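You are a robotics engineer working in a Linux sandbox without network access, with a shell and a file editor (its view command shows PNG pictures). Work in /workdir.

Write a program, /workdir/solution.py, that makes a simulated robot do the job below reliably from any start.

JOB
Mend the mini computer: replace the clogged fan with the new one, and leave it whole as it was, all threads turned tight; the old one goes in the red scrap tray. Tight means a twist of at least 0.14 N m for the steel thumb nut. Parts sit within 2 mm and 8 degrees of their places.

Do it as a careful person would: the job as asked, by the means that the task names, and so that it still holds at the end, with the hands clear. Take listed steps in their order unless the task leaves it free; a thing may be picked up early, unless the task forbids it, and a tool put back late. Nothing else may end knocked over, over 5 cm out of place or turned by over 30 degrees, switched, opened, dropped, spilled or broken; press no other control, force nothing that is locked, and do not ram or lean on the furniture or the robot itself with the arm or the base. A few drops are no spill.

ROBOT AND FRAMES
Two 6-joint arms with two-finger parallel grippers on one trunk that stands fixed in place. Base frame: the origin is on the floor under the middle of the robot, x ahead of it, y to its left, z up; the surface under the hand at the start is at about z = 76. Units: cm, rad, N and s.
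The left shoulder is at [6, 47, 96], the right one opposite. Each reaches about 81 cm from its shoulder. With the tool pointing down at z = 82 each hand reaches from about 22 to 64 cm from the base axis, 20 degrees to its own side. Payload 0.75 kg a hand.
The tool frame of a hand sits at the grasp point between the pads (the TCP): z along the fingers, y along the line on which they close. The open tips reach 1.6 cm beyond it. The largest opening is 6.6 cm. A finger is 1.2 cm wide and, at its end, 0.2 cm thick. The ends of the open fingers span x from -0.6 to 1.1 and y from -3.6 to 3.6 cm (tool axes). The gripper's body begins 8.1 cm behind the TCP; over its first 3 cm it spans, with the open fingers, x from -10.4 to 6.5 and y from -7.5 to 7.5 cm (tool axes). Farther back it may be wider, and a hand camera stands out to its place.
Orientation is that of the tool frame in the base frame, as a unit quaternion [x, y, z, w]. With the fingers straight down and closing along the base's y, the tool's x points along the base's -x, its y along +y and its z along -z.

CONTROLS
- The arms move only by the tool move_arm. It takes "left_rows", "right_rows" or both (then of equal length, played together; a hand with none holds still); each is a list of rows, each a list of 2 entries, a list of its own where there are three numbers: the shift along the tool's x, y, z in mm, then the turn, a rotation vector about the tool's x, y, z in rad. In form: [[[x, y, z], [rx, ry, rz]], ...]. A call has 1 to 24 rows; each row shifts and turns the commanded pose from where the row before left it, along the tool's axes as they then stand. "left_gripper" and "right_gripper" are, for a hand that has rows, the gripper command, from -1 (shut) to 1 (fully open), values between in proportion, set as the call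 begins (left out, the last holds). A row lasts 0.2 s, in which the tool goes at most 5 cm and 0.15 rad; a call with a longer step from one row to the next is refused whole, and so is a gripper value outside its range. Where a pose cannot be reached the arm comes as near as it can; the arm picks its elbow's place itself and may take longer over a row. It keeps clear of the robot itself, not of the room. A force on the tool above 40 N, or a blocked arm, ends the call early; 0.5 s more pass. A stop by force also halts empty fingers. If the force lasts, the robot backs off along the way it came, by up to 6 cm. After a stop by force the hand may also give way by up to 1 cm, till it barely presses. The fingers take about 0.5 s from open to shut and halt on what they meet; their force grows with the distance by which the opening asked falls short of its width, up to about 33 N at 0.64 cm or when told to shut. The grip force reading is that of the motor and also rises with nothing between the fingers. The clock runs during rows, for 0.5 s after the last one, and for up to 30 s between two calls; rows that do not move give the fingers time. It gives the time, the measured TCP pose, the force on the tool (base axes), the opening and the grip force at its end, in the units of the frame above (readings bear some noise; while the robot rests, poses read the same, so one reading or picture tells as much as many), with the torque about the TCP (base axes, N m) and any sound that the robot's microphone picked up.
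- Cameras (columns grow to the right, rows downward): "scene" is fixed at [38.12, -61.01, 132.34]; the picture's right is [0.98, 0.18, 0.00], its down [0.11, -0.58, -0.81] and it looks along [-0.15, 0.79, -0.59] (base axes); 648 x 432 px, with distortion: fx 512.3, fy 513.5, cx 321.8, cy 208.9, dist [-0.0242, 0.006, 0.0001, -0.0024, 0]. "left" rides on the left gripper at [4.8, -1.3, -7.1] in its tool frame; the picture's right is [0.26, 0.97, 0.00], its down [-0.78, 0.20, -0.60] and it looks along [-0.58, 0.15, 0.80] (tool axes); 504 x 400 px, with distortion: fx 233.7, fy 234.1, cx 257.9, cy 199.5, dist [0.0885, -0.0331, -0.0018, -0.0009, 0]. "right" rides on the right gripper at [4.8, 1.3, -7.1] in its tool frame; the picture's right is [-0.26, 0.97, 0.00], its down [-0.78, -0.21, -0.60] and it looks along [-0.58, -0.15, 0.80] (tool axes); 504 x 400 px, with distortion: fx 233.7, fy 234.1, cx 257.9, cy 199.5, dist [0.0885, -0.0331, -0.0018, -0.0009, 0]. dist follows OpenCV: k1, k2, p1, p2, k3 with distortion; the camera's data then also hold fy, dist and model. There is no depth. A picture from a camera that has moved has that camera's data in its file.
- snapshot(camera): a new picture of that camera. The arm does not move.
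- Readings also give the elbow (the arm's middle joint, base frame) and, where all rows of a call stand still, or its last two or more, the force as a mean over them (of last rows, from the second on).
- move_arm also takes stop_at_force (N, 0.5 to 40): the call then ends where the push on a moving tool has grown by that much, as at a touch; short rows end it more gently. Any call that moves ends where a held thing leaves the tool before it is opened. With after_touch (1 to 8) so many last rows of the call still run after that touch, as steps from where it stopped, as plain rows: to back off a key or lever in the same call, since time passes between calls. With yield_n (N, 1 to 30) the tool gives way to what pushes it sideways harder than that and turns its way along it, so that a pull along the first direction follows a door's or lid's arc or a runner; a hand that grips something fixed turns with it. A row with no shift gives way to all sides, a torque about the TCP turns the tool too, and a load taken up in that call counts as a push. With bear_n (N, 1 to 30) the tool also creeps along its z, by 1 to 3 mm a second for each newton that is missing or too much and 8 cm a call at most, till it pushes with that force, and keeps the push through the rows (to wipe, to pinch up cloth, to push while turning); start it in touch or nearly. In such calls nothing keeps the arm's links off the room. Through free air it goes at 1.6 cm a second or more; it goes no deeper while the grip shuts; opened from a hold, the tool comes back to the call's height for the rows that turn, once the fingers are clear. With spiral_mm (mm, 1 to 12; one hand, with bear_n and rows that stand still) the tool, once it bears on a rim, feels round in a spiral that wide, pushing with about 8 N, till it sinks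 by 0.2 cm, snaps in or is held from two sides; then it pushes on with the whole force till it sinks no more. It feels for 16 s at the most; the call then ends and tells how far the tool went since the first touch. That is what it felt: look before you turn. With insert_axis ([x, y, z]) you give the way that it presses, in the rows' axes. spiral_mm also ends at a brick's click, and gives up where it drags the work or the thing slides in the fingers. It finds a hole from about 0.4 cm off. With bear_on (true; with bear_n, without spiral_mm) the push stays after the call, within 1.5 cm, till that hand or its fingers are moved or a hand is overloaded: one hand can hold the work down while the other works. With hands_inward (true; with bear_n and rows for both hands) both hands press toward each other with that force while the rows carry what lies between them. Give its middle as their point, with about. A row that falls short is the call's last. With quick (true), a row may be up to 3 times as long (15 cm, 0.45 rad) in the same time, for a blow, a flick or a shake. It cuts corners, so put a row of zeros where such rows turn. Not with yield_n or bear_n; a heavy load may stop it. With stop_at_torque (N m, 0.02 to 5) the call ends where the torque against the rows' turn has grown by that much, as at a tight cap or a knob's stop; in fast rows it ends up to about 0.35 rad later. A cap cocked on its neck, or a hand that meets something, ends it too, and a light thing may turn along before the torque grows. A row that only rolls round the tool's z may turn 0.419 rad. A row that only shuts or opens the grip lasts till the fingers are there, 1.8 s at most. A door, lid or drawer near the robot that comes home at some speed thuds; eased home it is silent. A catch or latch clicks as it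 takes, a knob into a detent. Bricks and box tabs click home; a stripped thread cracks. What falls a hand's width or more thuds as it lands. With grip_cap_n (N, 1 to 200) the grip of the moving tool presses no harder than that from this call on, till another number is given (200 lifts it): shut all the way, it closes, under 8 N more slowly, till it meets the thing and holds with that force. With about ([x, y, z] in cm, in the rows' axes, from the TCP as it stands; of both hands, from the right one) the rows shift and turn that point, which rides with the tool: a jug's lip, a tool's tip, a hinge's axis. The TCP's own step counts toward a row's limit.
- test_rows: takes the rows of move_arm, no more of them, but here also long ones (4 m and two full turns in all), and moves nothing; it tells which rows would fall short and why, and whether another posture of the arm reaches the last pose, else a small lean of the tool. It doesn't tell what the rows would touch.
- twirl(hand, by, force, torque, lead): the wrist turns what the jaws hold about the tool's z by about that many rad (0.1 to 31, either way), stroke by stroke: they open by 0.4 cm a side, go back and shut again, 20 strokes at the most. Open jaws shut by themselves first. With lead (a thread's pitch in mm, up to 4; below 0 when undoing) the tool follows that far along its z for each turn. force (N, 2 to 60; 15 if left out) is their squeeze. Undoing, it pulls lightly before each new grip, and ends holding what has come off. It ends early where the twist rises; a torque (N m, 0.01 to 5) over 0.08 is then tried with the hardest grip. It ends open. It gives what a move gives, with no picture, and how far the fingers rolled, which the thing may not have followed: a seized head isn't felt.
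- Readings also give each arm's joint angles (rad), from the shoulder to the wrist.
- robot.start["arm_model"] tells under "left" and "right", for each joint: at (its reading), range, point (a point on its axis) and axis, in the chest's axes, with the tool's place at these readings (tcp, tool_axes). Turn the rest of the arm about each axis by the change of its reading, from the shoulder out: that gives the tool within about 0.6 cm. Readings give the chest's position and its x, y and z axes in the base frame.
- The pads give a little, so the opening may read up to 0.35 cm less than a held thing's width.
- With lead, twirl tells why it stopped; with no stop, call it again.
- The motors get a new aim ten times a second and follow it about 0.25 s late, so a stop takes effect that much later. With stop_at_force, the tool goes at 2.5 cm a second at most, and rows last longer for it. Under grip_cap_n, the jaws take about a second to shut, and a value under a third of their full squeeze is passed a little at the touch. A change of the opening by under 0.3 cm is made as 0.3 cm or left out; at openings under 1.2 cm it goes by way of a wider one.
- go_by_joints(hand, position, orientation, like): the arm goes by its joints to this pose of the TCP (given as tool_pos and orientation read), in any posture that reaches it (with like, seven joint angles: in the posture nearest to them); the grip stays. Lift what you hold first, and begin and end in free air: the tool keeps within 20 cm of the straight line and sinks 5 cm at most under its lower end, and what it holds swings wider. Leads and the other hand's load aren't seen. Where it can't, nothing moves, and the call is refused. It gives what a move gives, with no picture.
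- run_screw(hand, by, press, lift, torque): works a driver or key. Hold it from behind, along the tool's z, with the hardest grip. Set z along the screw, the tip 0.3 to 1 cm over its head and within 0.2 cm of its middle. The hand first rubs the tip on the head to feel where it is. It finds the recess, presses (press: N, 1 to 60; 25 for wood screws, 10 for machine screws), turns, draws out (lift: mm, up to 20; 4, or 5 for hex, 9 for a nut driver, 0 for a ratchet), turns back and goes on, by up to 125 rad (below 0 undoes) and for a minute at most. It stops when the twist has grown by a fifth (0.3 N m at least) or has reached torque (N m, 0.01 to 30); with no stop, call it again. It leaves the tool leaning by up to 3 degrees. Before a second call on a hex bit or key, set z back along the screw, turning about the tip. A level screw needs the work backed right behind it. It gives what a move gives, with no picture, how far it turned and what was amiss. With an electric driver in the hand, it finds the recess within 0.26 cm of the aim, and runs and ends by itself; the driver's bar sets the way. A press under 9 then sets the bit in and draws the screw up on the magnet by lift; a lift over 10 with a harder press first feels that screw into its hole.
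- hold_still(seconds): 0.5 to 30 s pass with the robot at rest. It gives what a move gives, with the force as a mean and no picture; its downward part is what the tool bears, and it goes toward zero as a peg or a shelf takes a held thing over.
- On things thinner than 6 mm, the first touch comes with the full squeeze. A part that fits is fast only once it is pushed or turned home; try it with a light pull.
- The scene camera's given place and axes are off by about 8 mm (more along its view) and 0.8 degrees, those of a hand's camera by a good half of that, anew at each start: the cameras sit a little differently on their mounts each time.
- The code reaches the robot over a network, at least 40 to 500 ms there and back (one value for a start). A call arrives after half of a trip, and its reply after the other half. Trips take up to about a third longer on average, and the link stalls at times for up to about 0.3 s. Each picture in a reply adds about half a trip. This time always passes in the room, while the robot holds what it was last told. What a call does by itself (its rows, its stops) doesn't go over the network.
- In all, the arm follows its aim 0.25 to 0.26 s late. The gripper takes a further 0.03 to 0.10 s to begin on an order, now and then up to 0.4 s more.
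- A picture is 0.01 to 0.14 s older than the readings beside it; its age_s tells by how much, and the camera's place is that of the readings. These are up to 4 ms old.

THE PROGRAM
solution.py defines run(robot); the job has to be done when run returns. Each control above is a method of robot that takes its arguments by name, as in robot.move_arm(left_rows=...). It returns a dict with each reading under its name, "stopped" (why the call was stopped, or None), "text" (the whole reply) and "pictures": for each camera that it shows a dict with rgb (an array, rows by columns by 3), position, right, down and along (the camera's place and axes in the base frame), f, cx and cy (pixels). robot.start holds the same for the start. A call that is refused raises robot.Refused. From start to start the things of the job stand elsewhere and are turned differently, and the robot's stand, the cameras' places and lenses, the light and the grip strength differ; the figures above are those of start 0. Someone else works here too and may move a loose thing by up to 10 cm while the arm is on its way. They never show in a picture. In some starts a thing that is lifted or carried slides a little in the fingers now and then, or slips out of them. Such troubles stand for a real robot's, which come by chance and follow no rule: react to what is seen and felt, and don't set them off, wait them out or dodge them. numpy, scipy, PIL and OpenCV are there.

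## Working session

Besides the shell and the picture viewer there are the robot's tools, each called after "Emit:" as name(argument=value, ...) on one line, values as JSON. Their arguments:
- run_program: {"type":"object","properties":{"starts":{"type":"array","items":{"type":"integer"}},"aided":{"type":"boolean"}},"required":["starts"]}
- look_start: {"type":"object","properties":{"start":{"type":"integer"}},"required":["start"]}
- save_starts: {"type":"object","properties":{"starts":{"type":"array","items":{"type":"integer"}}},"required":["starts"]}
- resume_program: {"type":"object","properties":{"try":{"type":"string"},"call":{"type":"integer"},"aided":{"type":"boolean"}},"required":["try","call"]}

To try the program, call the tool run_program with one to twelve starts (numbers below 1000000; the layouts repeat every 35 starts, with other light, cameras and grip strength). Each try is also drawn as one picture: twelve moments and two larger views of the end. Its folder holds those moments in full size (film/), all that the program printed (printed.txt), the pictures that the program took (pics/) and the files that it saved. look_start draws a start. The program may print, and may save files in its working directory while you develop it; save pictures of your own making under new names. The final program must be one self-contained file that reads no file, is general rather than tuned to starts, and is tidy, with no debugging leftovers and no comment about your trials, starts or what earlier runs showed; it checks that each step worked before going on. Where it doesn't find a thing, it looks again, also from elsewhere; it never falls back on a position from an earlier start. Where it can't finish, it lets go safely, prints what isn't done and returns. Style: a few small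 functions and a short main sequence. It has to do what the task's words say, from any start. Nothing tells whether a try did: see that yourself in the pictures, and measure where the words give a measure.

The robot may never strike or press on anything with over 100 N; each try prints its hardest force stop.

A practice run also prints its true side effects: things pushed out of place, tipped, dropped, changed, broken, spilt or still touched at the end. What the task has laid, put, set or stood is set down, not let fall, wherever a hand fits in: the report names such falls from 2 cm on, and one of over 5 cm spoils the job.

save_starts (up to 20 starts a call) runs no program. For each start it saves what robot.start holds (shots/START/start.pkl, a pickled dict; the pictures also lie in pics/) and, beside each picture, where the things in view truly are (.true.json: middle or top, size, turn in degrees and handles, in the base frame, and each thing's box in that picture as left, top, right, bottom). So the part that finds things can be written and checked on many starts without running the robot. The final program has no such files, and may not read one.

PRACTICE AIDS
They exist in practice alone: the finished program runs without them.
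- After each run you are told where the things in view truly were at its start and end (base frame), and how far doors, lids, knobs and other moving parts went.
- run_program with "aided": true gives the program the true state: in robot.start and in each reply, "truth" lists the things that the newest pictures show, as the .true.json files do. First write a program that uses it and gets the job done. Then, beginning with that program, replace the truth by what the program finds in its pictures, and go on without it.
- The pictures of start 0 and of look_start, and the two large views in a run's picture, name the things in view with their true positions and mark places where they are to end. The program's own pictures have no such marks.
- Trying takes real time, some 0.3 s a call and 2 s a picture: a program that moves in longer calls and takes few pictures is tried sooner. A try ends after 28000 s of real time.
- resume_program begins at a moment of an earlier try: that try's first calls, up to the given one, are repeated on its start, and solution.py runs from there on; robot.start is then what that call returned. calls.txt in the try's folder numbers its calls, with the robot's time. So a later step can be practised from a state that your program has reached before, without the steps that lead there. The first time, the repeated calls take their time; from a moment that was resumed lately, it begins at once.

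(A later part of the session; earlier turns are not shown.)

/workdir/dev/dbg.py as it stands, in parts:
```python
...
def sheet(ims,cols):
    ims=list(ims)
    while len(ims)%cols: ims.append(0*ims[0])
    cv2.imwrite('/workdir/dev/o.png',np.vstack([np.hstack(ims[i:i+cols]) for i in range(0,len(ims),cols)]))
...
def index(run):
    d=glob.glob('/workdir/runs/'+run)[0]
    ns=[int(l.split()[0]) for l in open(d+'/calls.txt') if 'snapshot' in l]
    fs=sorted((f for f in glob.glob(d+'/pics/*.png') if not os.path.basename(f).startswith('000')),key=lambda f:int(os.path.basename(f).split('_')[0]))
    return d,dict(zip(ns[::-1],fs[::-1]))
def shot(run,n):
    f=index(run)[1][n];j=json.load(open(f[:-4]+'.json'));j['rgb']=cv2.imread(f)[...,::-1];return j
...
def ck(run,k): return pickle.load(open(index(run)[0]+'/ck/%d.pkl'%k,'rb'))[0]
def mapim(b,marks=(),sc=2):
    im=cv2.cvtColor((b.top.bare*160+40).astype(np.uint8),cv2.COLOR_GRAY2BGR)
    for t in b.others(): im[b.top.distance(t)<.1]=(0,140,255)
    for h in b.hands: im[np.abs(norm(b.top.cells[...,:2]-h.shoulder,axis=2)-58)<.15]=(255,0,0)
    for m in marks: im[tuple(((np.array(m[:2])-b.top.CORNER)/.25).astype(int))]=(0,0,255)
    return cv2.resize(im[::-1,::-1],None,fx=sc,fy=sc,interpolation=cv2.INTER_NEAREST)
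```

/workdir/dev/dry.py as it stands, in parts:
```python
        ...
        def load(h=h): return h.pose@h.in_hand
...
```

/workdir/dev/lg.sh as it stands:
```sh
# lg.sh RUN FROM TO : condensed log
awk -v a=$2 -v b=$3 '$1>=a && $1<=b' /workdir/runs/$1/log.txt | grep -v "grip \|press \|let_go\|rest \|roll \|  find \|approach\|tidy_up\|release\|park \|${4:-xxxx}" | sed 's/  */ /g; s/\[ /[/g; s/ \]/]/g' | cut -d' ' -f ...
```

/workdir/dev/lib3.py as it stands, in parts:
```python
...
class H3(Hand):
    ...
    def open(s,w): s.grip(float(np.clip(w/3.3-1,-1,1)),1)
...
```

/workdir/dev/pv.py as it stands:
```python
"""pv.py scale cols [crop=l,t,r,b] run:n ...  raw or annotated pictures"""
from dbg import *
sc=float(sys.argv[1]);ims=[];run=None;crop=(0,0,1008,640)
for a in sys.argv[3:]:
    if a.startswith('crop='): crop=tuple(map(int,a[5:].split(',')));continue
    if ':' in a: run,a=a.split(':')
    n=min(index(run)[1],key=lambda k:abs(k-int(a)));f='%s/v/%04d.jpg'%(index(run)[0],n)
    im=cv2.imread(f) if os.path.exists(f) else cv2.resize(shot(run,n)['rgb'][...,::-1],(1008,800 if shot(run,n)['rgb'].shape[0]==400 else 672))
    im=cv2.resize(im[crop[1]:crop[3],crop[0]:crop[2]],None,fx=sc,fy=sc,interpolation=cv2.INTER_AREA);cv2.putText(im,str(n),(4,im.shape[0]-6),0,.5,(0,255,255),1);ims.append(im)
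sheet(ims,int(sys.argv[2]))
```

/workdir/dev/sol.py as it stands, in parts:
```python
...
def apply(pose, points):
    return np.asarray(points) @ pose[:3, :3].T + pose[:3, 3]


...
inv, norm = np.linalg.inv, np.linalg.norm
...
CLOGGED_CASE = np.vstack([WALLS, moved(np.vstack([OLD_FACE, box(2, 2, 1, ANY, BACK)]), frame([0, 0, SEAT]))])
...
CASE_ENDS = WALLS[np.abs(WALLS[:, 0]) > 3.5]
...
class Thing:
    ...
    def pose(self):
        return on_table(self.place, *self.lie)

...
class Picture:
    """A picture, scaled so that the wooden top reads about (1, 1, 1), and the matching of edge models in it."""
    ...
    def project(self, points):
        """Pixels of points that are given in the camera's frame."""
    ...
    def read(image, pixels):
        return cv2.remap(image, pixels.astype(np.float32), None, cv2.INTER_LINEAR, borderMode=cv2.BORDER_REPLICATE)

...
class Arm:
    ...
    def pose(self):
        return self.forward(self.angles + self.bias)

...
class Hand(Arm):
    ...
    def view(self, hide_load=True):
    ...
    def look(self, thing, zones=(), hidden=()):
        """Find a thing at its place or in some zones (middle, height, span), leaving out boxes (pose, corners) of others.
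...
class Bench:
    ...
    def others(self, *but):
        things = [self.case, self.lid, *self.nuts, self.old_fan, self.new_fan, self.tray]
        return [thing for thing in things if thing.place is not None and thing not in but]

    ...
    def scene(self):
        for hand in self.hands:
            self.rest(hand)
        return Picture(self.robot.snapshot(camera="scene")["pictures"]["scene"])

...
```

```bash
cd /workdir/dev; cat t4.py | head -30; cat src/d_arm.py
```

```text
from dbg import *
for run,ns in (('038_start13',(442,480)),('038_start14',(419,))):
    for n,name,h,a in pickle.load(open('/workdir/runs/%s/calls.pkl'%run,'rb')):
        if name!='check_load' or n not in ns: continue
        def snap(h=h,n=n):
            p=Picture(shot(run,n));p.camera=h.pose@h.mount;return p
        h.snapshot=snap
        if h.load.name=='new fan': h.load.edges=NEW_FAN
        p=h.view(False);print(n,h.in_hand[:3].round(3).tolist())
        fits=[]
        for x,z,t in itertools.product(np.arange(-.3,.9,.15),(1.7,2,2.3,2.6),(-.15,0,.15)):
            f=lambda v:frame([x,0,z]+v[:3]*[.25,.05,.2],[0,t,0]+v[3:]*[.01,.08,.015])@frame(turn=turn_of(h.in_hand))
            s,v,_=p.fit(h.load.edges,lambda v:inv(h.mount)@f(v),np.zeros(6),4);fits.append((round(s,2),f(v)[:3,3].round(2).tolist(),turn_of(f(v)@inv(h.in_hand)).round(2).tolist(),(round(x,2),z,t)))
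        for f in sorted(fits)[::-1][:4]: print('  ',f)
        pose=h.pose@h.in_hand
        for height in pose[2, 3] - TABLE - np.array([-.4, 0, .4, .8]):
            print([apply(inv(h.pose),np.r_[pl[:2],TABLE+height]) for pl in p.scan(h.load.edges, height, place_of(pose), (.7, .7, 0), 2)])
# ---------------------------------------------------------------- arms

JOINTS = [0, 1, 3, 4, 5, 6]
ENCODER_STEP = 2 * PI / 4096
STIFFNESS = np.array([100, 230, 250, 60, 60, 14.])
BIAS_DOUBT = np.array([.02, .03, .03, .06, .06, .06])
STAND_EDGE = (17.5, 80.5)
STROKE = 5.6
STILL = [[0, 0, 0], [0, 0, 0]]


class Arm:
    """Motion of a soft arm. True angles are readings plus a bias; each joint rests within a band of slack round its aim."""

    def __init__(self, robot, side):
        model, chest = robot.start["arm_model"][side], np.array(robot.start["chest position"])
        self.robot, self.side, self.sign = robot, side, 1 if side == "left" else -1
        self.zero, self.limits, self.axes, self.pivots = (np.array(model[key])[JOINTS] for key in ("at", "range", "axis", "point"))
        self.axes, self.pivots = self.axes / norm(self.axes, axis=1)[:, None], self.pivots + chest
        self.tool, self.shoulder = from_axes(model["tcp"] + chest, *model["tool_axes"]), self.pivots[0, :2]
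        self.spin = -np.sign(self.axes[5] @ self.tool[:3, 2])
        self.bias, self.heard = np.zeros(6), ""
        self.slack = np.array([[0, 3], [-5, 16], [2, 7], [0, 3], [-3, 4], [0, 4]]) / 1000
        self.slack_doubt = np.array([np.diag(pair) ** 2 for pair in [(3, 1), (10, 4), (5, 2), (3, 1), (4, 1.5), (2, 1)]]) / 1e6
        self.note(robot.start)
        self.aim, self.wanted = self.angles.copy(), self.angles.copy()

    def note(self, reply):
        self.heard += str(reply.get("heard", ""))
        if self.side + "_joint angles" in reply:
            self.angles = np.round(np.array(reply[self.side + "_joint angles"])[JOINTS] / ENCODER_STEP) * ENCODER_STEP
            self.opening = reply[self.side + "_grip_width"]
        return reply

    def chain(self, angles):
        """The tool's pose and the Jacobian."""
        pose, axes, pivots = np.eye(4), [], []
        for axis, pivot, angle in zip(self.axes, self.pivots, angles - self.zero):
            axes.append(pose[:3, :3] @ axis)
            pivots.append(apply(pose, pivot))
            turn = frame(pivot, axis * angle)
            turn[:3, 3] -= turn[:3, :3] @ pivot
            pose = pose @ turn
        pose = pose @ self.tool
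        return pose, np.vstack([np.cross(axes, pose[:3, 3] - pivots).T, np.transpose(axes)])

    def forward(self, angles):
        return self.chain(angles)[0]

    @property
    def pose(self):
        return self.forward(self.angles + self.bias)

    def solve(self, goal, seed=None, bend=.25, roll=3.0):
        """Angles that give a pose, with the elbow and the wrist well bent; None if there are none."""
        if norm(apply(goal, [0, 0, -20]) - self.pivots[1]) > 60.6 * np.cos(bend / 2):
            return None
        angles = self.zero.copy() if seed is None else seed.copy()
        for _ in range(50):
            pose, jacobian = self.chain(angles)
            change = np.linalg.solve(jacobian, np.r_[goal[:3, 3] - pose[:3, 3], turn_of(goal @ inv(pose))])
            angles += change * min(1, .4 / (np.abs(change).max() + 1e-12))
            if np.abs(change).max() < 1e-5:
                angles[5] = wrap(angles[5] - self.bias[5]) + self.bias[5]
                read = angles - self.bias
                inside = np.all((read > self.limits[:, 0] + .04) & (read < self.limits[:, 1] - .04))
                return angles if inside and min(read[2], read[4]) > .8 * bend and abs(read[5]) < roll else None
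        return None

    def reaches(self, *poses):
        """Whether the arm has these poses with room to spare and the hand clear of the robot's stand."""
        return all(np.all(norm(np.maximum(middles[:, ::2] - STAND_EDGE, 0), axis=1) > radii + 2.3)
                   and self.solve(pose, bend=.5, roll=2.75) is not None for pose in poses for middles, radii in [self.spheres(pose, 0)])

    def route(self, goal, step=2.5):
        """Joint readings along the straight way to a pose."""
        start = self.angles + self.bias
        end = self.solve(goal)
        if end is None:
            raise Trouble("a pose is out of reach")
        first, last = self.forward(start), self.forward(np.r_[end[:5], start[5]])
        count = int(max(*gap(first, last) / [step, .12], abs(end[5] - start[5]) / .13)) + 1
        angles, route = start, []
        for share in np.arange(1, count + 1) / count:
            angles = self.solve(between(first, last, share) @ frame(turn=[0, 0, self.spin * share * (start[5] - end[5])]), angles, .1)
            if angles is None:
                raise Trouble("the way is out of reach")
            route.append(angles - self.bias)
        return route

    def rows(self, aims):
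        poses, rows = [self.forward(aim) for aim in [self.aim, *aims]], []
        for start, end in zip(poses, poses[1:]):
            count = int(max(gap(start, end) / [4.5, .14])) + 1
            parts = [between(start, end, i / count) for i in range(count + 1)]
            rows += [[(10 * step[:3, 3]).tolist(), turn_of(step).tolist()] for step in (inv(a) @ b for a, b in zip(parts, parts[1:]))]
        return rows

    def send(self, rows, aim, **options):
        """Play rows that end at this aim. Tells whether a stop on torque came; any other stop is trouble."""
        self.aim = aim.copy()
        for first in range(0, len(rows), 24):
            reply = self.note(self.robot.move_arm(**{self.side + "_rows": rows[first:first + 24]}, **options))
            if reply["stopped"] or "out of reach" in reply["text"]:
                self.aim, self.wanted = self.angles.copy(), self.angles.copy()
                self.slack_doubt[:, 0, 0] += .004 ** 2
                if "stop_at_torque" in options and "torque" in str(reply["stopped"]):
                    return True
                raise Trouble(reply["stopped"] or "the arm fell short")
        return False

    def go(self, goal, step=2.5, touching=False):
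        """Move straight, leading each joint by its slack, and learn the slack from where the joints come to rest."""
        start, self.wanted = self.angles, self.angles.copy()
        lead, way, aims = self.aim - start, np.zeros(6), []
        for angles in self.route(goal, step):
            moving = np.abs(angles - self.wanted) > .0009
            way[moving], self.wanted[moving] = np.sign(angles - self.wanted)[moving], angles[moving]
            lead = np.where(way, self.slack[:, 0] + way * self.slack[:, 1], lead)
            aims.append(self.wanted + lead)
        aims += [aims[-1], aims[-1], self.wanted + self.slack[:, 0]]
        self.send(self.rows(aims), aims[-1])
        travel = np.abs(self.angles - start)[:5].max()
        self.slack_doubt += np.diag([.0003 + .01 * travel, .0001 + .003 * travel]) ** 2
        at_edge = (way * (self.angles - start) > .002) | (way * (self.wanted - self.angles) > .002)
        for joint in [] if touching else np.flatnonzero(at_edge):
            edge, doubt = np.array([1, way[joint]]), self.slack_doubt[joint]
            gain = doubt @ edge / (edge @ doubt @ edge + .002 ** 2)
            self.slack[joint] += gain * (aims[-2][joint] - self.angles[joint] - edge @ self.slack[joint])
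            self.slack[joint, 1] = max(self.slack[joint, 1], .002)
            self.slack_doubt[joint] -= np.outer(gain, edge @ doubt)

    def settle(self, goal, within=.15, step=2.5):
        for _ in range(3):
            self.go(goal, step)
            if gap(self.pose, goal)[0] < within:
                return

    def press(self, force):
        """Bear down with about this force (N) at the pose last asked for."""
        aim = self.wanted + self.slack[:, 0] - self.chain(self.wanted)[1][2] * force / 100 / STIFFNESS
        self.send(self.rows([aim, aim]), aim)

    def relax(self):
        self.wanted = self.angles.copy()
        self.press(0)

    def roll(self, by, step=.41, **options):
        """Turn the wrist alone; counterclockwise from above is positive."""
        count, change = int(abs(by) / step) + 1, np.r_[np.zeros(5), self.spin * by]
        self.wanted = self.wanted + change
        return self.send([[[0, 0, 0], [0, 0, -by / count]]] * count + [STILL], self.aim + change, **options)

    def wind_up(self, by):
        """Roll as little as need be to leave the wrist room for a turn."""
        angle = self.spin * self.wanted[5]
        change = np.clip(angle, -STROKE / 2 - min(by, 0), STROKE / 2 - max(by, 0)) - angle
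        if change:
            self.roll(change)

    def roll_for(self, goal):
        """The roll that gives the tool a pose's heading."""
        angles = self.solve(goal)
        return np.inf if angles is None else self.spin * (angles[5] - self.bias[5] - self.wanted[5])

    def grip(self, opening):
        self.send([STILL], self.aim, **{self.side + "_gripper": float(np.clip(opening / 3.3 - 1, -1, 1))})

    def spheres(self, pose, opening):
        """Middles and radii of balls that cover the hand; the first four are the fingers."""
        balls = [(.4, s * (opening / 2 + out), z, r) for s in (-1, 1) for out, z, r in ((.4, -.3, .9), (1.1, -3.5, 1.7))]
        balls += [(0, y, -10, 3) for y in (-5, 0, 5)] + [(0, 0, z, 3.5) for z in (-14, -19)]
        balls = np.array(balls + [(-8.2, 0, -10.2, 2.9), (5.3, -1.3 * self.sign, -8, 1.8)])
        return apply(pose, balls[:, :3]), balls[:, 3]
```

```bash
cd /workdir/dev; cat > t19.py <<'EOF'
from dbg import *
import copy
for r in sorted(glob.glob('/workdir/runs/052_start*')):
    run=r.split('/')[-1];seen=0
    for n,name,h,a in pickle.load(open(r+'/calls.pkl','rb')):
        if name!='look' or not h.load or h.load.name!='lid' or a[0].name!='case' or len(a[0].edges)!=len(CLOGGED_CASE): continue
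        out=[]
        for shift in ((0,0,0),(1.9,1.5,0),(-2,-2,0),(0,0,.5)):
            g,case=copy.deepcopy((h,a[0]))
            def snap(g=g,n=n):
                p=Picture(shot(run,n));p.camera=g.pose@g.mount;return p
            g.snapshot=snap;case.edges=CASE_ENDS;case.place=case.place+shift
            fit=Picture.fit;best=[]
            def f2(p,*x,**k):
                o=fit(p,*x,**k);best.append(o[0]-.004*o[1]@o[1]);return o
            Picture.fit=f2;ok=g.look(case);Picture.fit=fit
            out.append(round(max(best),2))
        # greenness where the board should show
        g,case=copy.deepcopy((h,a[0]));g.snapshot=lambda g=g,n=n:snap(g,n);p=g.view()
        pts=np.array([[x,y,.5] for x in np.arange(-5.4,5.5,.3) for y in np.arange(-2.2,2.3,.3)])
        px=p.project(apply(inv(p.camera)@case.pose,pts))[None];vis=p.read(p.hidden,px)[0]==0;c=p.read(p.image,px)[0][vis]
        gr=(c[:,1]-c[:,0])/(c.mean(1)+.05)
        print(run,n,out,vis.sum(),(gr>.2).mean().round(2),np.median(gr).round(2))
EOF
python t19.py
```

```text
052_start0 318 [np.float64(0.84), np.float64(0.83), np.float64(0.83), np.float64(0.17)] 91 0.92 0.51
052_start16 327 [np.float64(0.65), np.float64(0.32), np.float64(0.64), np.float64(0.28)] 63 0.97 0.4
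052_start16 353 [np.float64(0.64), np.float64(0.66), np.float64(0.64), np.float64(0.22)] 69 0.93 0.39
052_start16 400 [np.float64(0.68), np.float64(0.68), np.float64(0.59), np.float64(0.21)] 63 0.94 0.4
052_start16 432 [np.float64(0.66), np.float64(0.66), np.float64(0.57), np.float64(0.21)] 60 0.95 0.38
052_start16 460 [np.float64(0.65), np.float64(0.64), np.float64(0.64), np.float64(0.21)] 72 0.93 0.4
052_start16 486 [np.float64(0.69), np.float64(0.66), np.float64(0.68), np.float64(0.24)] 68 0.93 0.38
052_start18 334 [np.float64(0.9), np.float64(0.9), np.float64(0.9), np.float64(0.2)] 57 0.98 0.57
052_start25 305 [np.float64(0.61), np.float64(0.55), np.float64(0.62), np.float64(0.29)] 53 0.92 0.3
052_start27 291 [np.float64(0.87), np.float64(0.87), np.float64(0.21), np.float64(0.3)] 20 1.0 0.51
052_start28 289 [np.float64(0.87), np.float64(0.87), np.float64(0.31), np.float64(0.21)] 58 0.95 0.36
052_start28 312 [np.float64(0.86), np.float64(0.78), np.float64(0.32), np.float64(0.19)] 60 0.95 0.34
052_start29 326 [np.float64(0.85), np.float64(0.84), np.float64(0.47), np.float64(0.24)] 21 1.0 0.42
052_start30 281 [np.float64(0.82), np.float64(0.61), np.float64(0.66), np.float64(0.2)] 14 1.0 0.37
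052_start30 304 [np.float64(0.84), np.float64(0.84), np.float64(0.48), np.float64(0.23)] 19 1.0 0.39
052_start30 327 [np.float64(0.82), np.float64(0.82), np.float64(0.5), np.float64(0.24)] 15 0.93 0.38
052_start30 349 [np.float64(0.82), np.float64(0.81), np.float64(0.48), np.float64(0.21)] 13 1.0 0.37
052_start30 371 [np.float64(0.84), np.float64(0.84), np.float64(0.3), np.float64(0.26)] 15 1.0 0.36
052_start30 394 [np.float64(0.83), np.float64(0.81), np.float64(0.6), np.float64(0.21)] 15 1.0 0.37
052_start30 417 [np.float64(0.82), np.float64(0.82), np.float64(0.49), np.float64(0.22)] 17 1.0 0.38
052_start31 614 [np.float64(0.88), np.float64(0.88), np.float64(0.72), np.float64(0.27)] 23 1.0 0.43
052_start32 306 [np.float64(0.81), np.float64(0.81), np.float64(0.81), np.float64(0.21)] 72 0.92 0.39
052_start32 335 [np.float64(0.78), np.float64(0.79), np.float64(0.61), np.float64(0.21)] 77 0.95 0.4
052_start33 280 [np.float64(0.84), np.float64(0.83), np.float64(0.84), np.float64(0.2)] 58 0.93 0.38
052_start33 305 [np.float64(0.82), np.float64(0.82), np.float64(0.81), np.float64(0.22)] 62 0.94 0.39
052_start34 287 [np.float64(0.65), np.float64(0.47), np.float64(0.6), np.float64(0.24)] 22 1.0 0.4
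```

```bash
cd /workdir/dev; sh lg.sh 052_start18 315 362 xxxx 170; echo; sh lg.sh 052_start27 385 470 xxxx 150; grep "park" /workdir/runs/052_start27/log.txt | tail -8
```

```text
315 look left nut True s 0.79 n 56 [35.09 24.91 -0.52] err [0.29 0.51 -0.] -0.0 tilt 0 tool [-0.15 -0.02 6.06]
315 === STEP 3 take_off_lid
315 bring_case_near 
320 look left case True s 0.89 n 240 [44.75 13.56 1.92] err [0.55 0.46 0.] -0.7 tilt 0 tool [0.44 -0.05 9.6]
322 look left case True s 0.86 n 238 [44.8 13.57 1.93] err [0.6 0.47 0.] -0.7 tilt 0 tool [0.36 0.03 5.71]
324 look left case True s 0.80 n 232 [44.74 13.52 1.92] err [0.54 0.42 0.] -1.0 tilt 0 tool [0.43 -0.11 4.3]
326 look left case True s 0.79 n 230 [44.79 13.56 1.92] err [0.59 0.46 0.] -0.9 tilt 0 tool [0.45 0.23 4.18]
328 look left case True s 0.82 n 234 [44.76 13.58 1.92] err [0.56 0.48 0.] -1.0 tilt 0 tool [0.36 -0.04 4.41]
334 look left case False s 0.11 n 55 [44.76 13.58 1.92] err [0.56 0.48 0.] -1.0 tilt 0 tool [0.34 -0.05 7.53]
339 PRINT take off lid: the case came up with the lid
339 recover lid
342 look left lid False s 0.34 n 313 [44.76 13.58 1.92] [2.5 0. 0.] err [-4.34 -0.52 2.5] -1.0 tilt 30 tool [2.5 1.29 8.14]
344 look left lid True s 0.58 n 305 [44.97 13.45 1.92] [2.1 -0.04 0.02] err [-4.13 -0.65 2.1] -0.9 tilt 30 tool [2.38 0.81 13.99]
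344 bring_case_near 
347 look left case True s 0.51 n 240 [45. 13.22 1.91] err [0.8 0.12 0.] -1.4 tilt 0 tool [0.5 -0.13 10.43]
349 look left case True s 0.45 n 238 [45. 13.3 1.91] err [0.8 0.2 0.] -1.3 tilt 0 tool [0.46 0.02 5.64]
351 look left case False s 0.28 n 235 [45. 13.3 1.91] err [0.8 0.2 0.] -1.3 tilt 0 tool [0.2 -0.37 5.28]
351 PRINT take off lid: the case is out of sight
354 bring_case_near 
357 look left case True s 0.42 n 240 [44.96 13.33 1.92] err [0.76 0.23 0.] -1.3 tilt 0 tool [0.43 0.02 9.53]
359 look left case False s 0.30 n 238 [44.96 13.33 1.92] err [0.76 0.23 0.] -1.3 tilt 0 tool [0.42 -0.02 5.65]
359 PRINT take off lid: the case is out of sight
362 bring_case_near 

386 look left new fan False s 0.07 n 72 [42.55 -6.45 -0.8] err [5.75 -4.45 0.] 0.3 tilt 0 tool [-0.42 -0.05 7.1]
390 look left new fan True s 0.94 n 63 [36.42 -2.74 -0.82] err [-0.38 -0.74 -0.] -1.0 tilt 0 tool [-9.23 4.3 16.12]
393 look left new fan True s 0.83 n 72 [36.52 -2.4 -0.82] err [-0.28 -0.4 -0.] -0.9 tilt 0 tool [-0.33 -0.22 2.74]
395 look left new fan True s 0.84 n 72 [36.46 -2.41 -0.82] err [-0.34 -0.41 0.] -0.9 tilt 0 tool [-0.37 0.23 2.84]
397 look left new fan True s 0.84 n 72 [36.47 -2.42 -0.82] err [-0.33 -0.42 -0.] -0.9 tilt 0 tool [-0.57 0. 2.88]
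399 look left new fan True s 0.83 n 72 [36.56 -2.32 -0.82] err [-0.24 -0.32 -0.] -0.7 tilt 0 tool [-0.54 0.1 1.94]
414 PRINT fit new fan: there is no room for the new fan
431 PRINT fit new fan: there is no room for the new fan
450 PRINT fit new fan: there is no room for the new fan
463 PRINT fit new fan: there is no room for the new fan
463 PRINT fit new fan: there is no room for the new fan
463 PRINT fit new fan: there is no room for the new fan
463 PRINT fit new fan: there is no room for the new fan
463 PRINT Not done: fit new fan, put on lid, screw on nut, screw on nut, put case back
463 PRINT tidy up: there is no room for the new fan
463 PRINT tidy up: there is no room for the new fan
463 PRINT tidy up: there is no room for the new fan
463 PRINT tidy up: there is no room for the new fan
463 PRINT tidy up: there is no room for the new fan
463 PRINT tidy up: there is no room for the new fan
463 PRINT tidy up: there is no room for the new fan
463 === STEP 7 put_down
 463  761.0   park  left 
 463  761.0   park  left 
 463  761.0   park  left 
 463  761.0   park  left 
 463  761.0   park  left 
 463  761.0   park  left 
 463  761.0   park  left 
 463  761.0   park  left 
```

```bash
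cd /workdir/dev; python pv.py .5 3 052_start18:334 052_start18:341 052_start18:345 052_start18:349 052_start18:351 052_start18:359
```

```text
(no output)
```

View /workdir/dev/o.png

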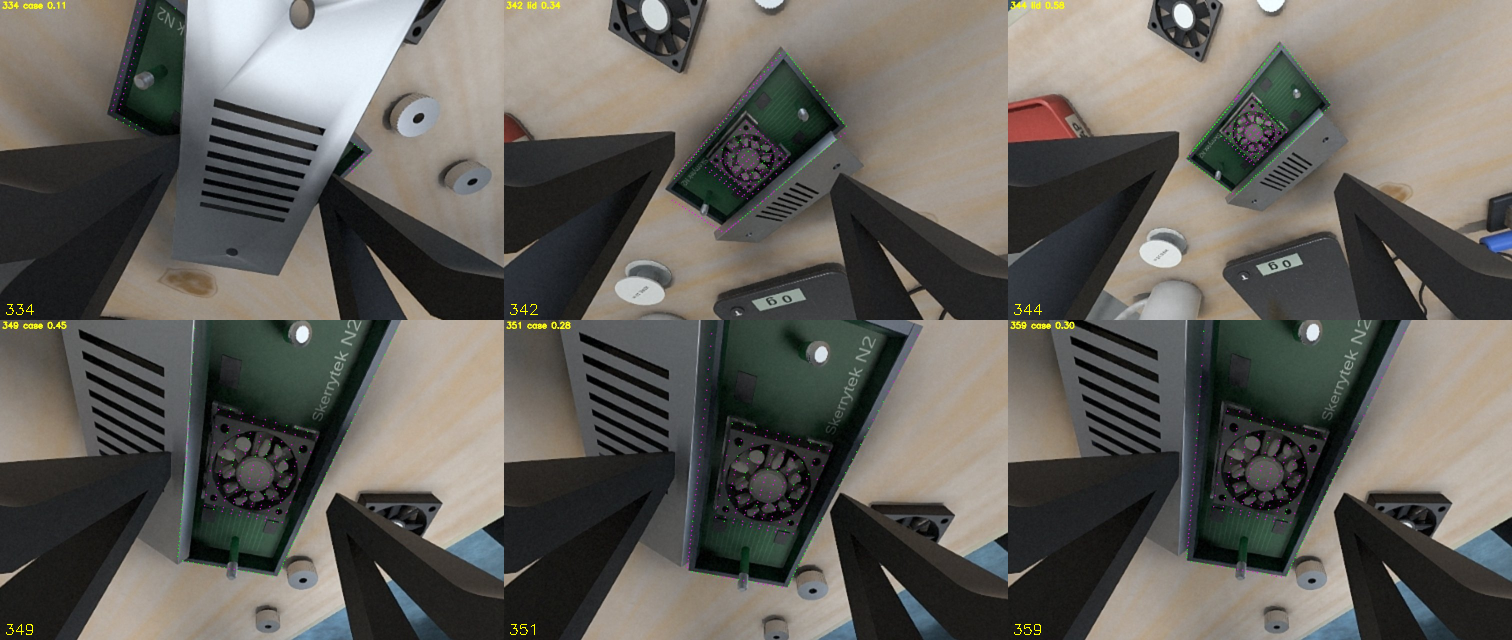

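```bash
cd /workdir/dev; sh lg.sh 052_start27 370 386 xxxx 150; awk '$1>=399 && $1<=432' /workdir/runs/052_start27/log.txt | cut -c1-120; cat > t20.py <<'EOF'
from dbg import *
ims=[]
for run,k in (('052_start27',5),('052_start27',6),('052_start32',2),('052_start32',9)):
    b=ck(run,k);print(run,k,b.worker.side,[(t.name,t.place) for t in b.others()],b.home)
    ims.append(mapim(b,sc=2))
sheet(ims,2)
EOF
python t20.py; cp o.png o1.png; python -c "
import cv2,numpy as np,glob
a=[cv2.imread(sorted(glob.glob('/workdir/runs/052_start%d/pics/*scene.png'%s))[0]) for s in (27,32)]
o=cv2.imread('o1.png');a=np.hstack(a);a=cv2.resize(a,(o.shape[1],a.shape[0]*o.shape[1]//a.shape[1]));cv2.imwrite('o.png',np.vstack([o,a]))"
```

```text
371 look right tray True s 0.78 n 43 [41.48 -16.12 -0.18] err [-0.22 0.68 -0.] -2.2 tilt 0 tool [-0.49 0.04 5.34]
371 set_down right [41.48 -16.12 1.65] 0.4
372 load right old fan s 0.64 n 80 [0.47 -0. 1.82] at [41.47 -15.94 79.51] tilt 0.8 err [-0.33 0.66 0.11] -2.2 tilt 1
378 look right old fan True s 0.75 n 105 [41.7 -16. 1.63] err [-0.3 0.6 -0.] -2.3 tilt 0 tool [0.02 0.5 5.47]
378 === STEP 5 fit_new_fan
378 take_upright new fan
378 pass_on new fan left
378 take left new fan [-0.43 0. 1.99]
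386 look left new fan False s 0.07 n 72 [42.55 -6.45 -0.8] err [5.75 -4.45 0.] 0.3 tilt 0 tool [-0.42 -0.05 7.1]
 399  646.7       look left new fan True s 0.83 n 72 [36.56 -2.32 -0.82]  err [-0.24 -0.32 -0.  ] -0.7 tilt 0 tool [-0.5
 400  648.5       grip left 0 3.87
 400  648.5     park  left  left
 414  672.4 PRINT fit new fan: there is no room for the new fan
 414  672.4 tidy_up 
 414  672.4   let_go 
 414  672.4   rest  right
 414  672.4   park  left 
 431  697.9 PRINT fit new fan: there is no room for the new fan
 431  697.9 tidy_up 
 431  697.9   let_go 
 431  697.9   rest  right
 431  697.9   park  left 
052_start27 5 left [('case', array([42.08, 11.8 ,  1.52])), ('lid', array([53.3 , 25.92,  0.01])), ('nut', array([34.98, 16.84, -2.62])), ('nut', array([36.13, 21.93, -1.57])), ('old fan', array([ 41.7 , -16.  ,   1.63])), ('new fan', array([42.55, -6.45, -0.8 ])), ('tray', array([ 41.48, -16.12,  -0.18]))] [43.79 11.72  1.23]
052_start27 6 left [('case', array([42.08, 11.8 ,  1.52])), ('lid', array([53.3 , 25.92,  0.01])), ('nut', array([34.98, 16.84, -2.62])), ('nut', array([36.13, 21.93, -1.57])), ('old fan', array([ 41.7 , -16.  ,   1.63])), ('tray', array([ 41.48, -16.12,  -0.18]))] [43.79 11.72  1.23]
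052_start32 2 left [('case', array([37.78,  5.81, -0.93])), ('nut', array([38.1 , 19.98,  2.62])), ('new fan', array([37.45, -6.  ,  0.28])), ('tray', array([ 35.98, -18.94,   0.91]))] [40.49  7.41 -1.45]
052_start32 9 left [('case', array([36.44,  7.04, -0.68])), ('old fan', array([ 36.14, -19.48,  -0.13])), ('tray', array([ 36.01, -19.6 ,   0.92]))] [40.49  7.41 -1.45]
```

View /workdir/dev/o.png

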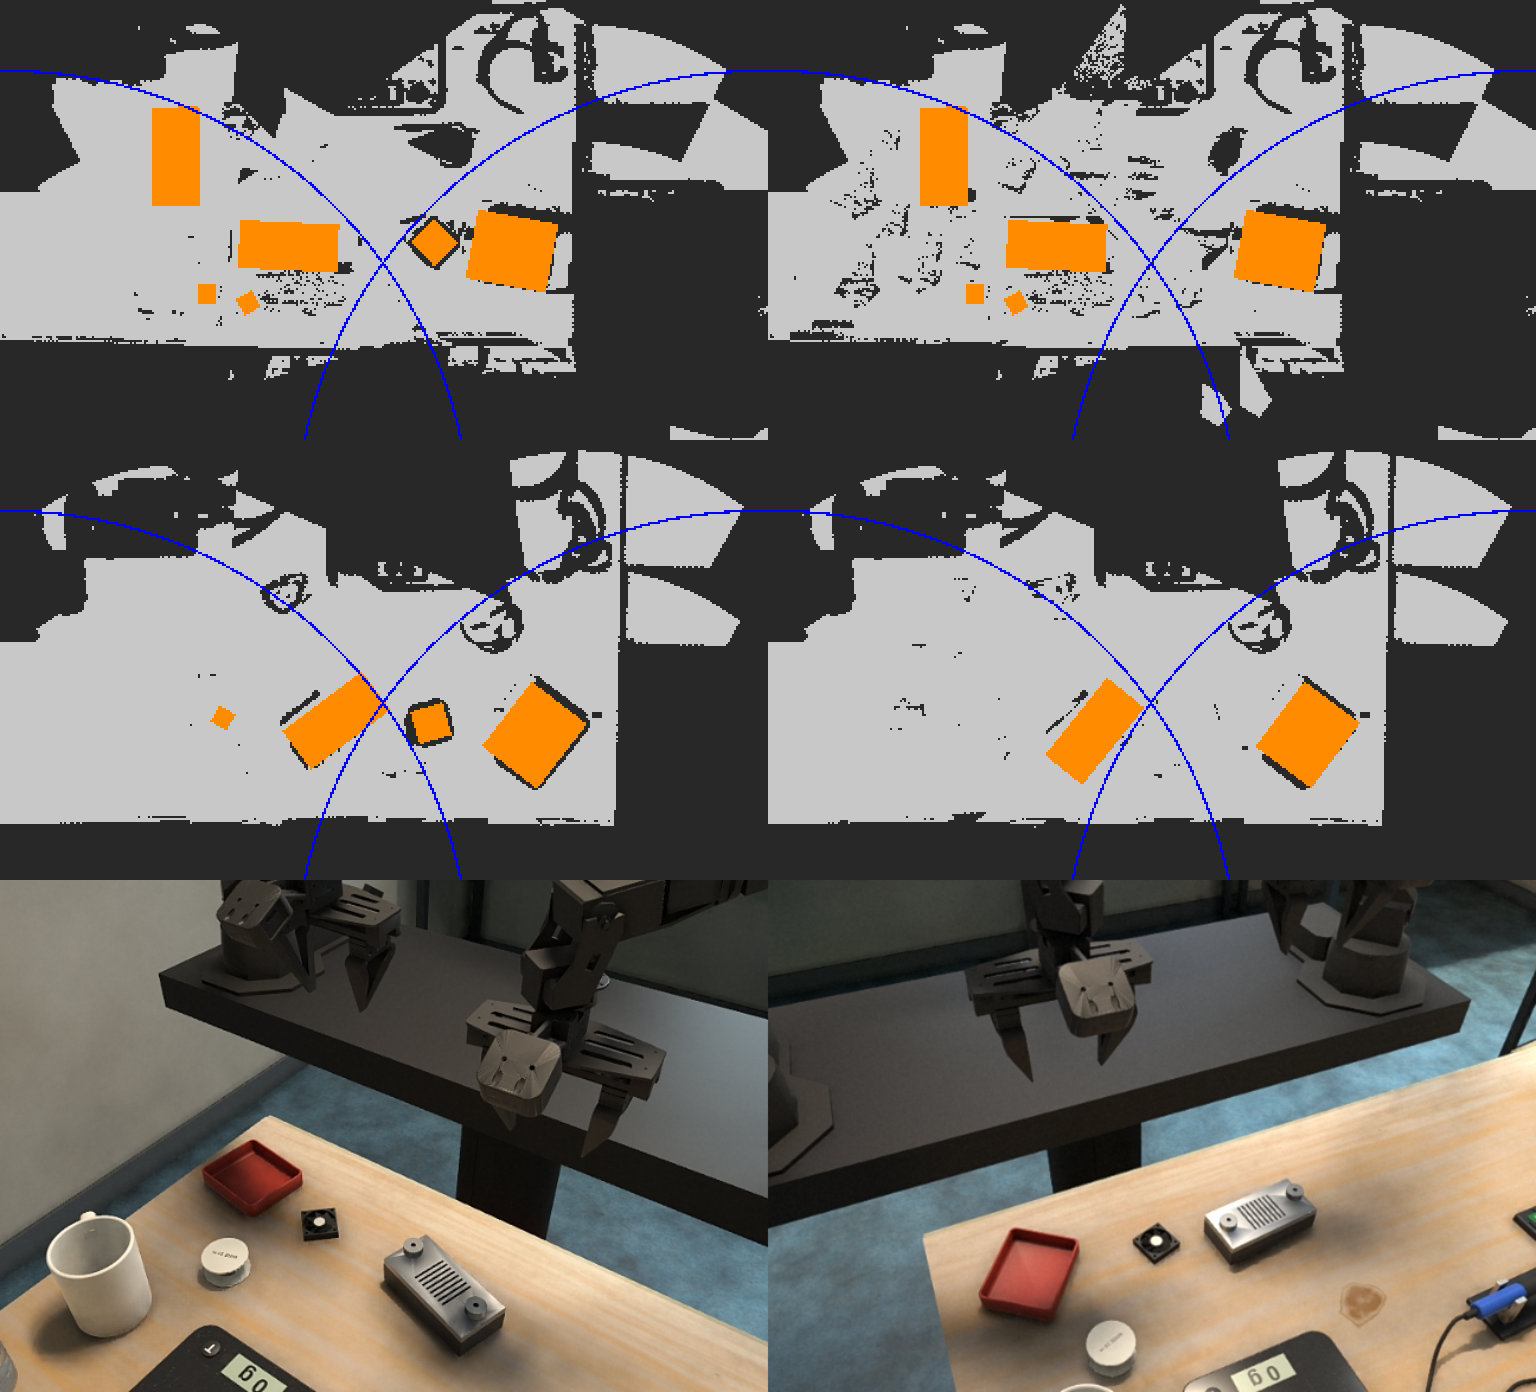

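```bash
cd /workdir/dev; cat > t21.py <<'EOF'
from dbg import *
def plain_old(p):
    red, _, blue = p.image.transpose(2, 0, 1)
    level = p.image.mean(2) + .01
    step = cv2.morphologyEx(np.log(level), cv2.MORPH_GRADIENT, np.ones((3, 3)))
    wooden = (blue < 1.12 * level) & (red < 1.2 * level) | (p.shot["rgb"][..., 0] > 245)
    return wooden,level>.22,step<.14
ims=[]
for a in sys.argv[1:]:
    run,n=a.split(':');n=min(index(run)[1],key=lambda k:abs(k-int(n)));p=Picture(shot(run,n))
    w,l,s=plain_old(p);m=np.dstack([w,l,s]).astype(np.uint8)*255
    ims+=[p.shot['rgb'][...,::-1],m]
sheet(ims,4)
EOF
python t21.py 052_start27:404 052_start27:411 052_start27:421 052_start27:428 052_start32:155 052_start32:470
```

```text
(no output)
```

View /workdir/dev/o.png

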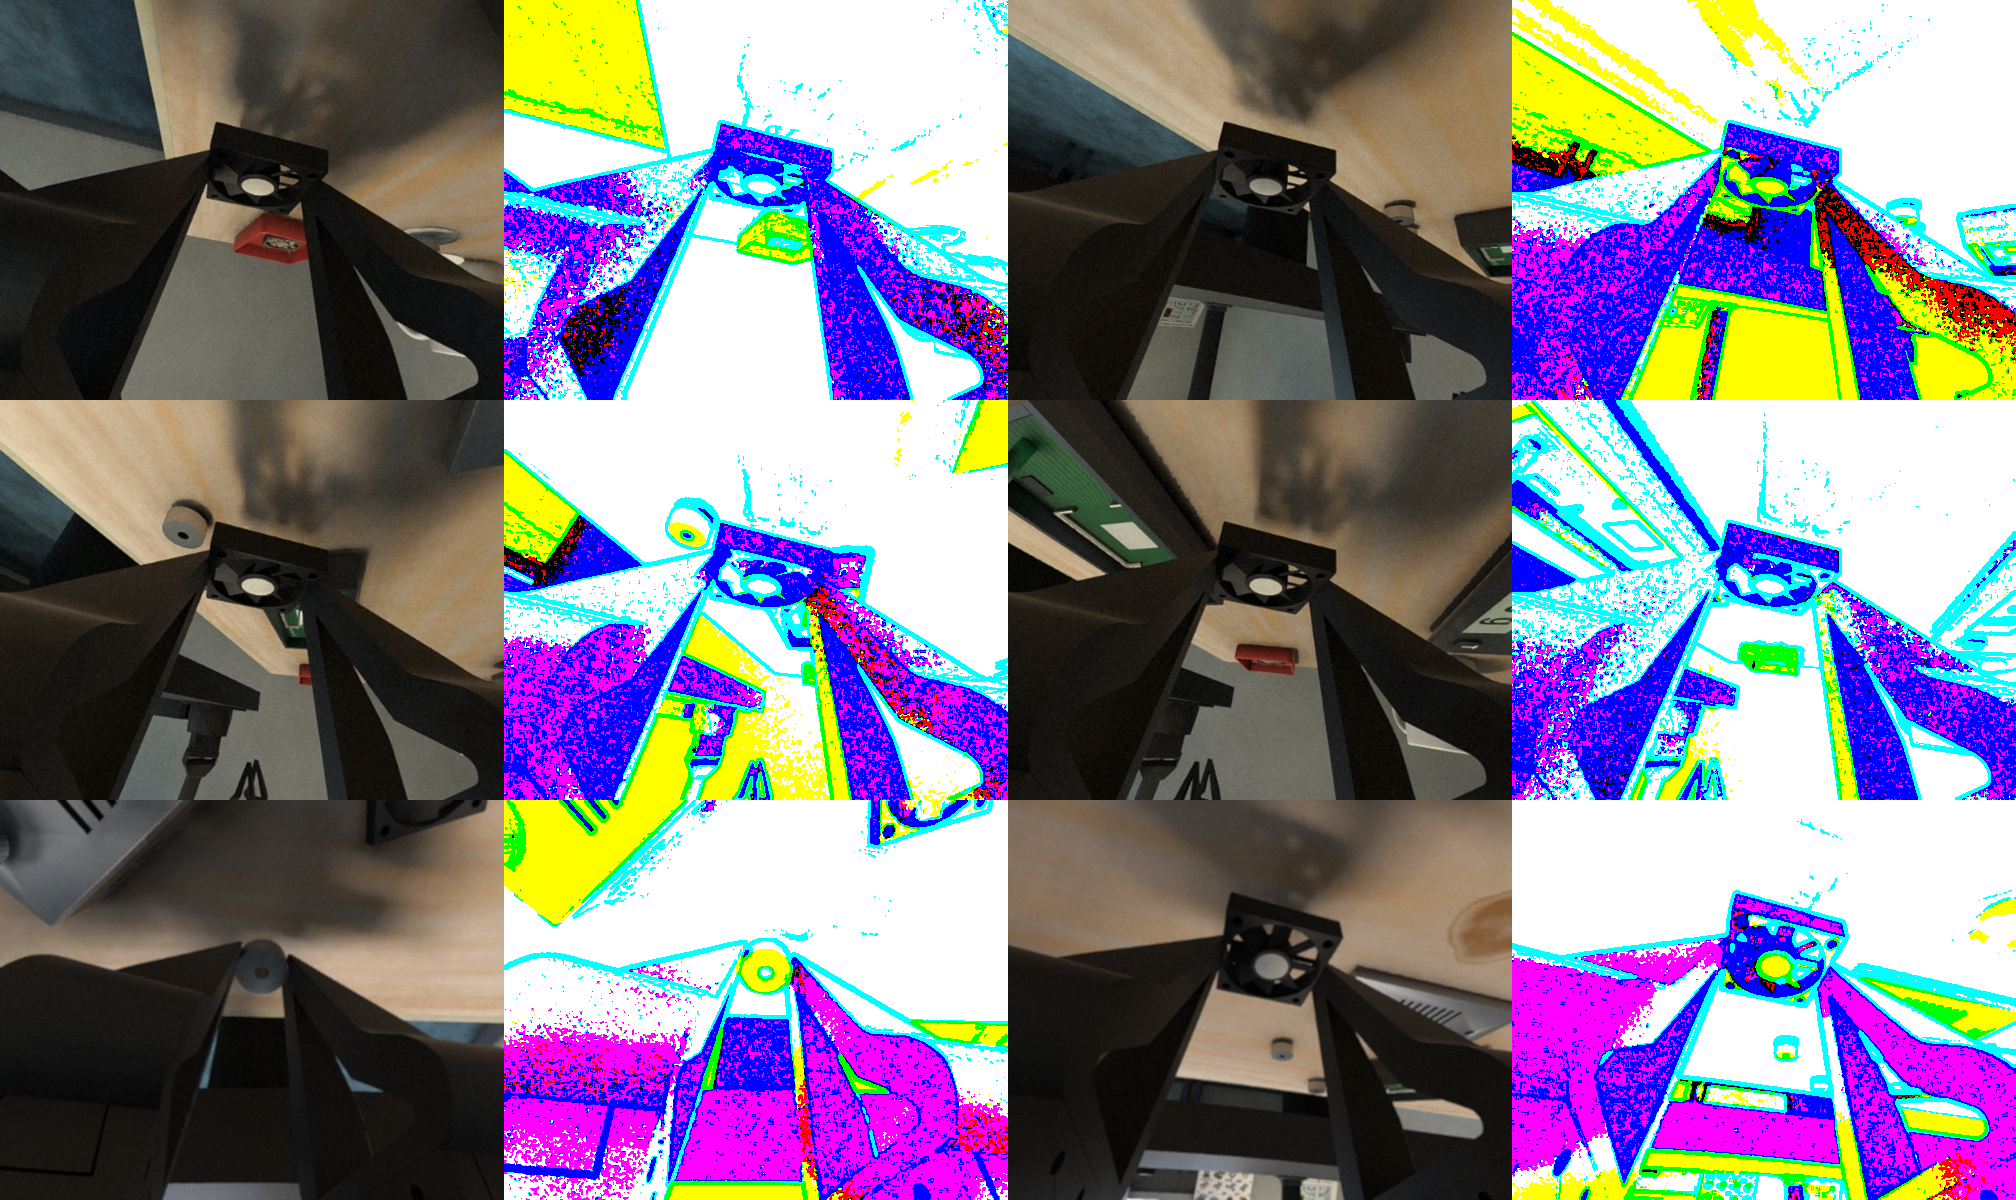

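```bash
cd /workdir/dev; cat > t21.py <<'EOF'
from dbg import *
def plain_old(p):
    red, _, blue = p.image.transpose(2, 0, 1)
    level = p.image.mean(2) + .01
    step = cv2.morphologyEx(np.log(level), cv2.MORPH_GRADIENT, np.ones((3, 3)))
    wooden = (blue < 1.12 * level) & (red < 1.2 * level) | (p.shot["rgb"][..., 0] > 245)
    return wooden&(level>.22)&(step<.14)
def plain_new(p):
    red, _, blue = cv2.blur(p.image,(3,3)).transpose(2, 0, 1)
    level = p.image.mean(2) + .01
    edges = cv2.Canny(np.uint8(np.clip(100*np.log(1+3*level),0,255)), 26, 70, L2gradient=True)
    wooden = (blue < 1.14 * level) & (red < 1.33 * level) | (p.shot["rgb"][..., 0] > 245)
    return wooden&(level>.2)&(cv2.dilate(edges,np.ones((2,2)))==0)
ims=[]
for a in sys.argv[1:]:
    run,n=a.split(':');n=min(index(run)[1],key=lambda k:abs(k-int(n)));p=Picture(shot(run,n))
    o,w=plain_old(p),plain_new(p);im=(255*(p.shot['rgb'][...,::-1]/255)**.7).astype(np.uint8);m=im.copy()
    m[~o&w]=(0,0,255);m[o&~w]=(0,255,0);m[~o&~w]=(255,0,0)
    ims+=[cv2.resize(x,(504,400))[:320] if x.shape[0]==400 else cv2.resize(x,(504,320),interpolation=cv2.INTER_AREA) for x in (im,m)]
sheet(ims,4)
EOF
python t21.py 052_start27:404 052_start27:411 052_start27:428 052_start32:155 052_start27:1 052_start32:1 052_start27:45 052_start32:44
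```

```text
(no output)
```

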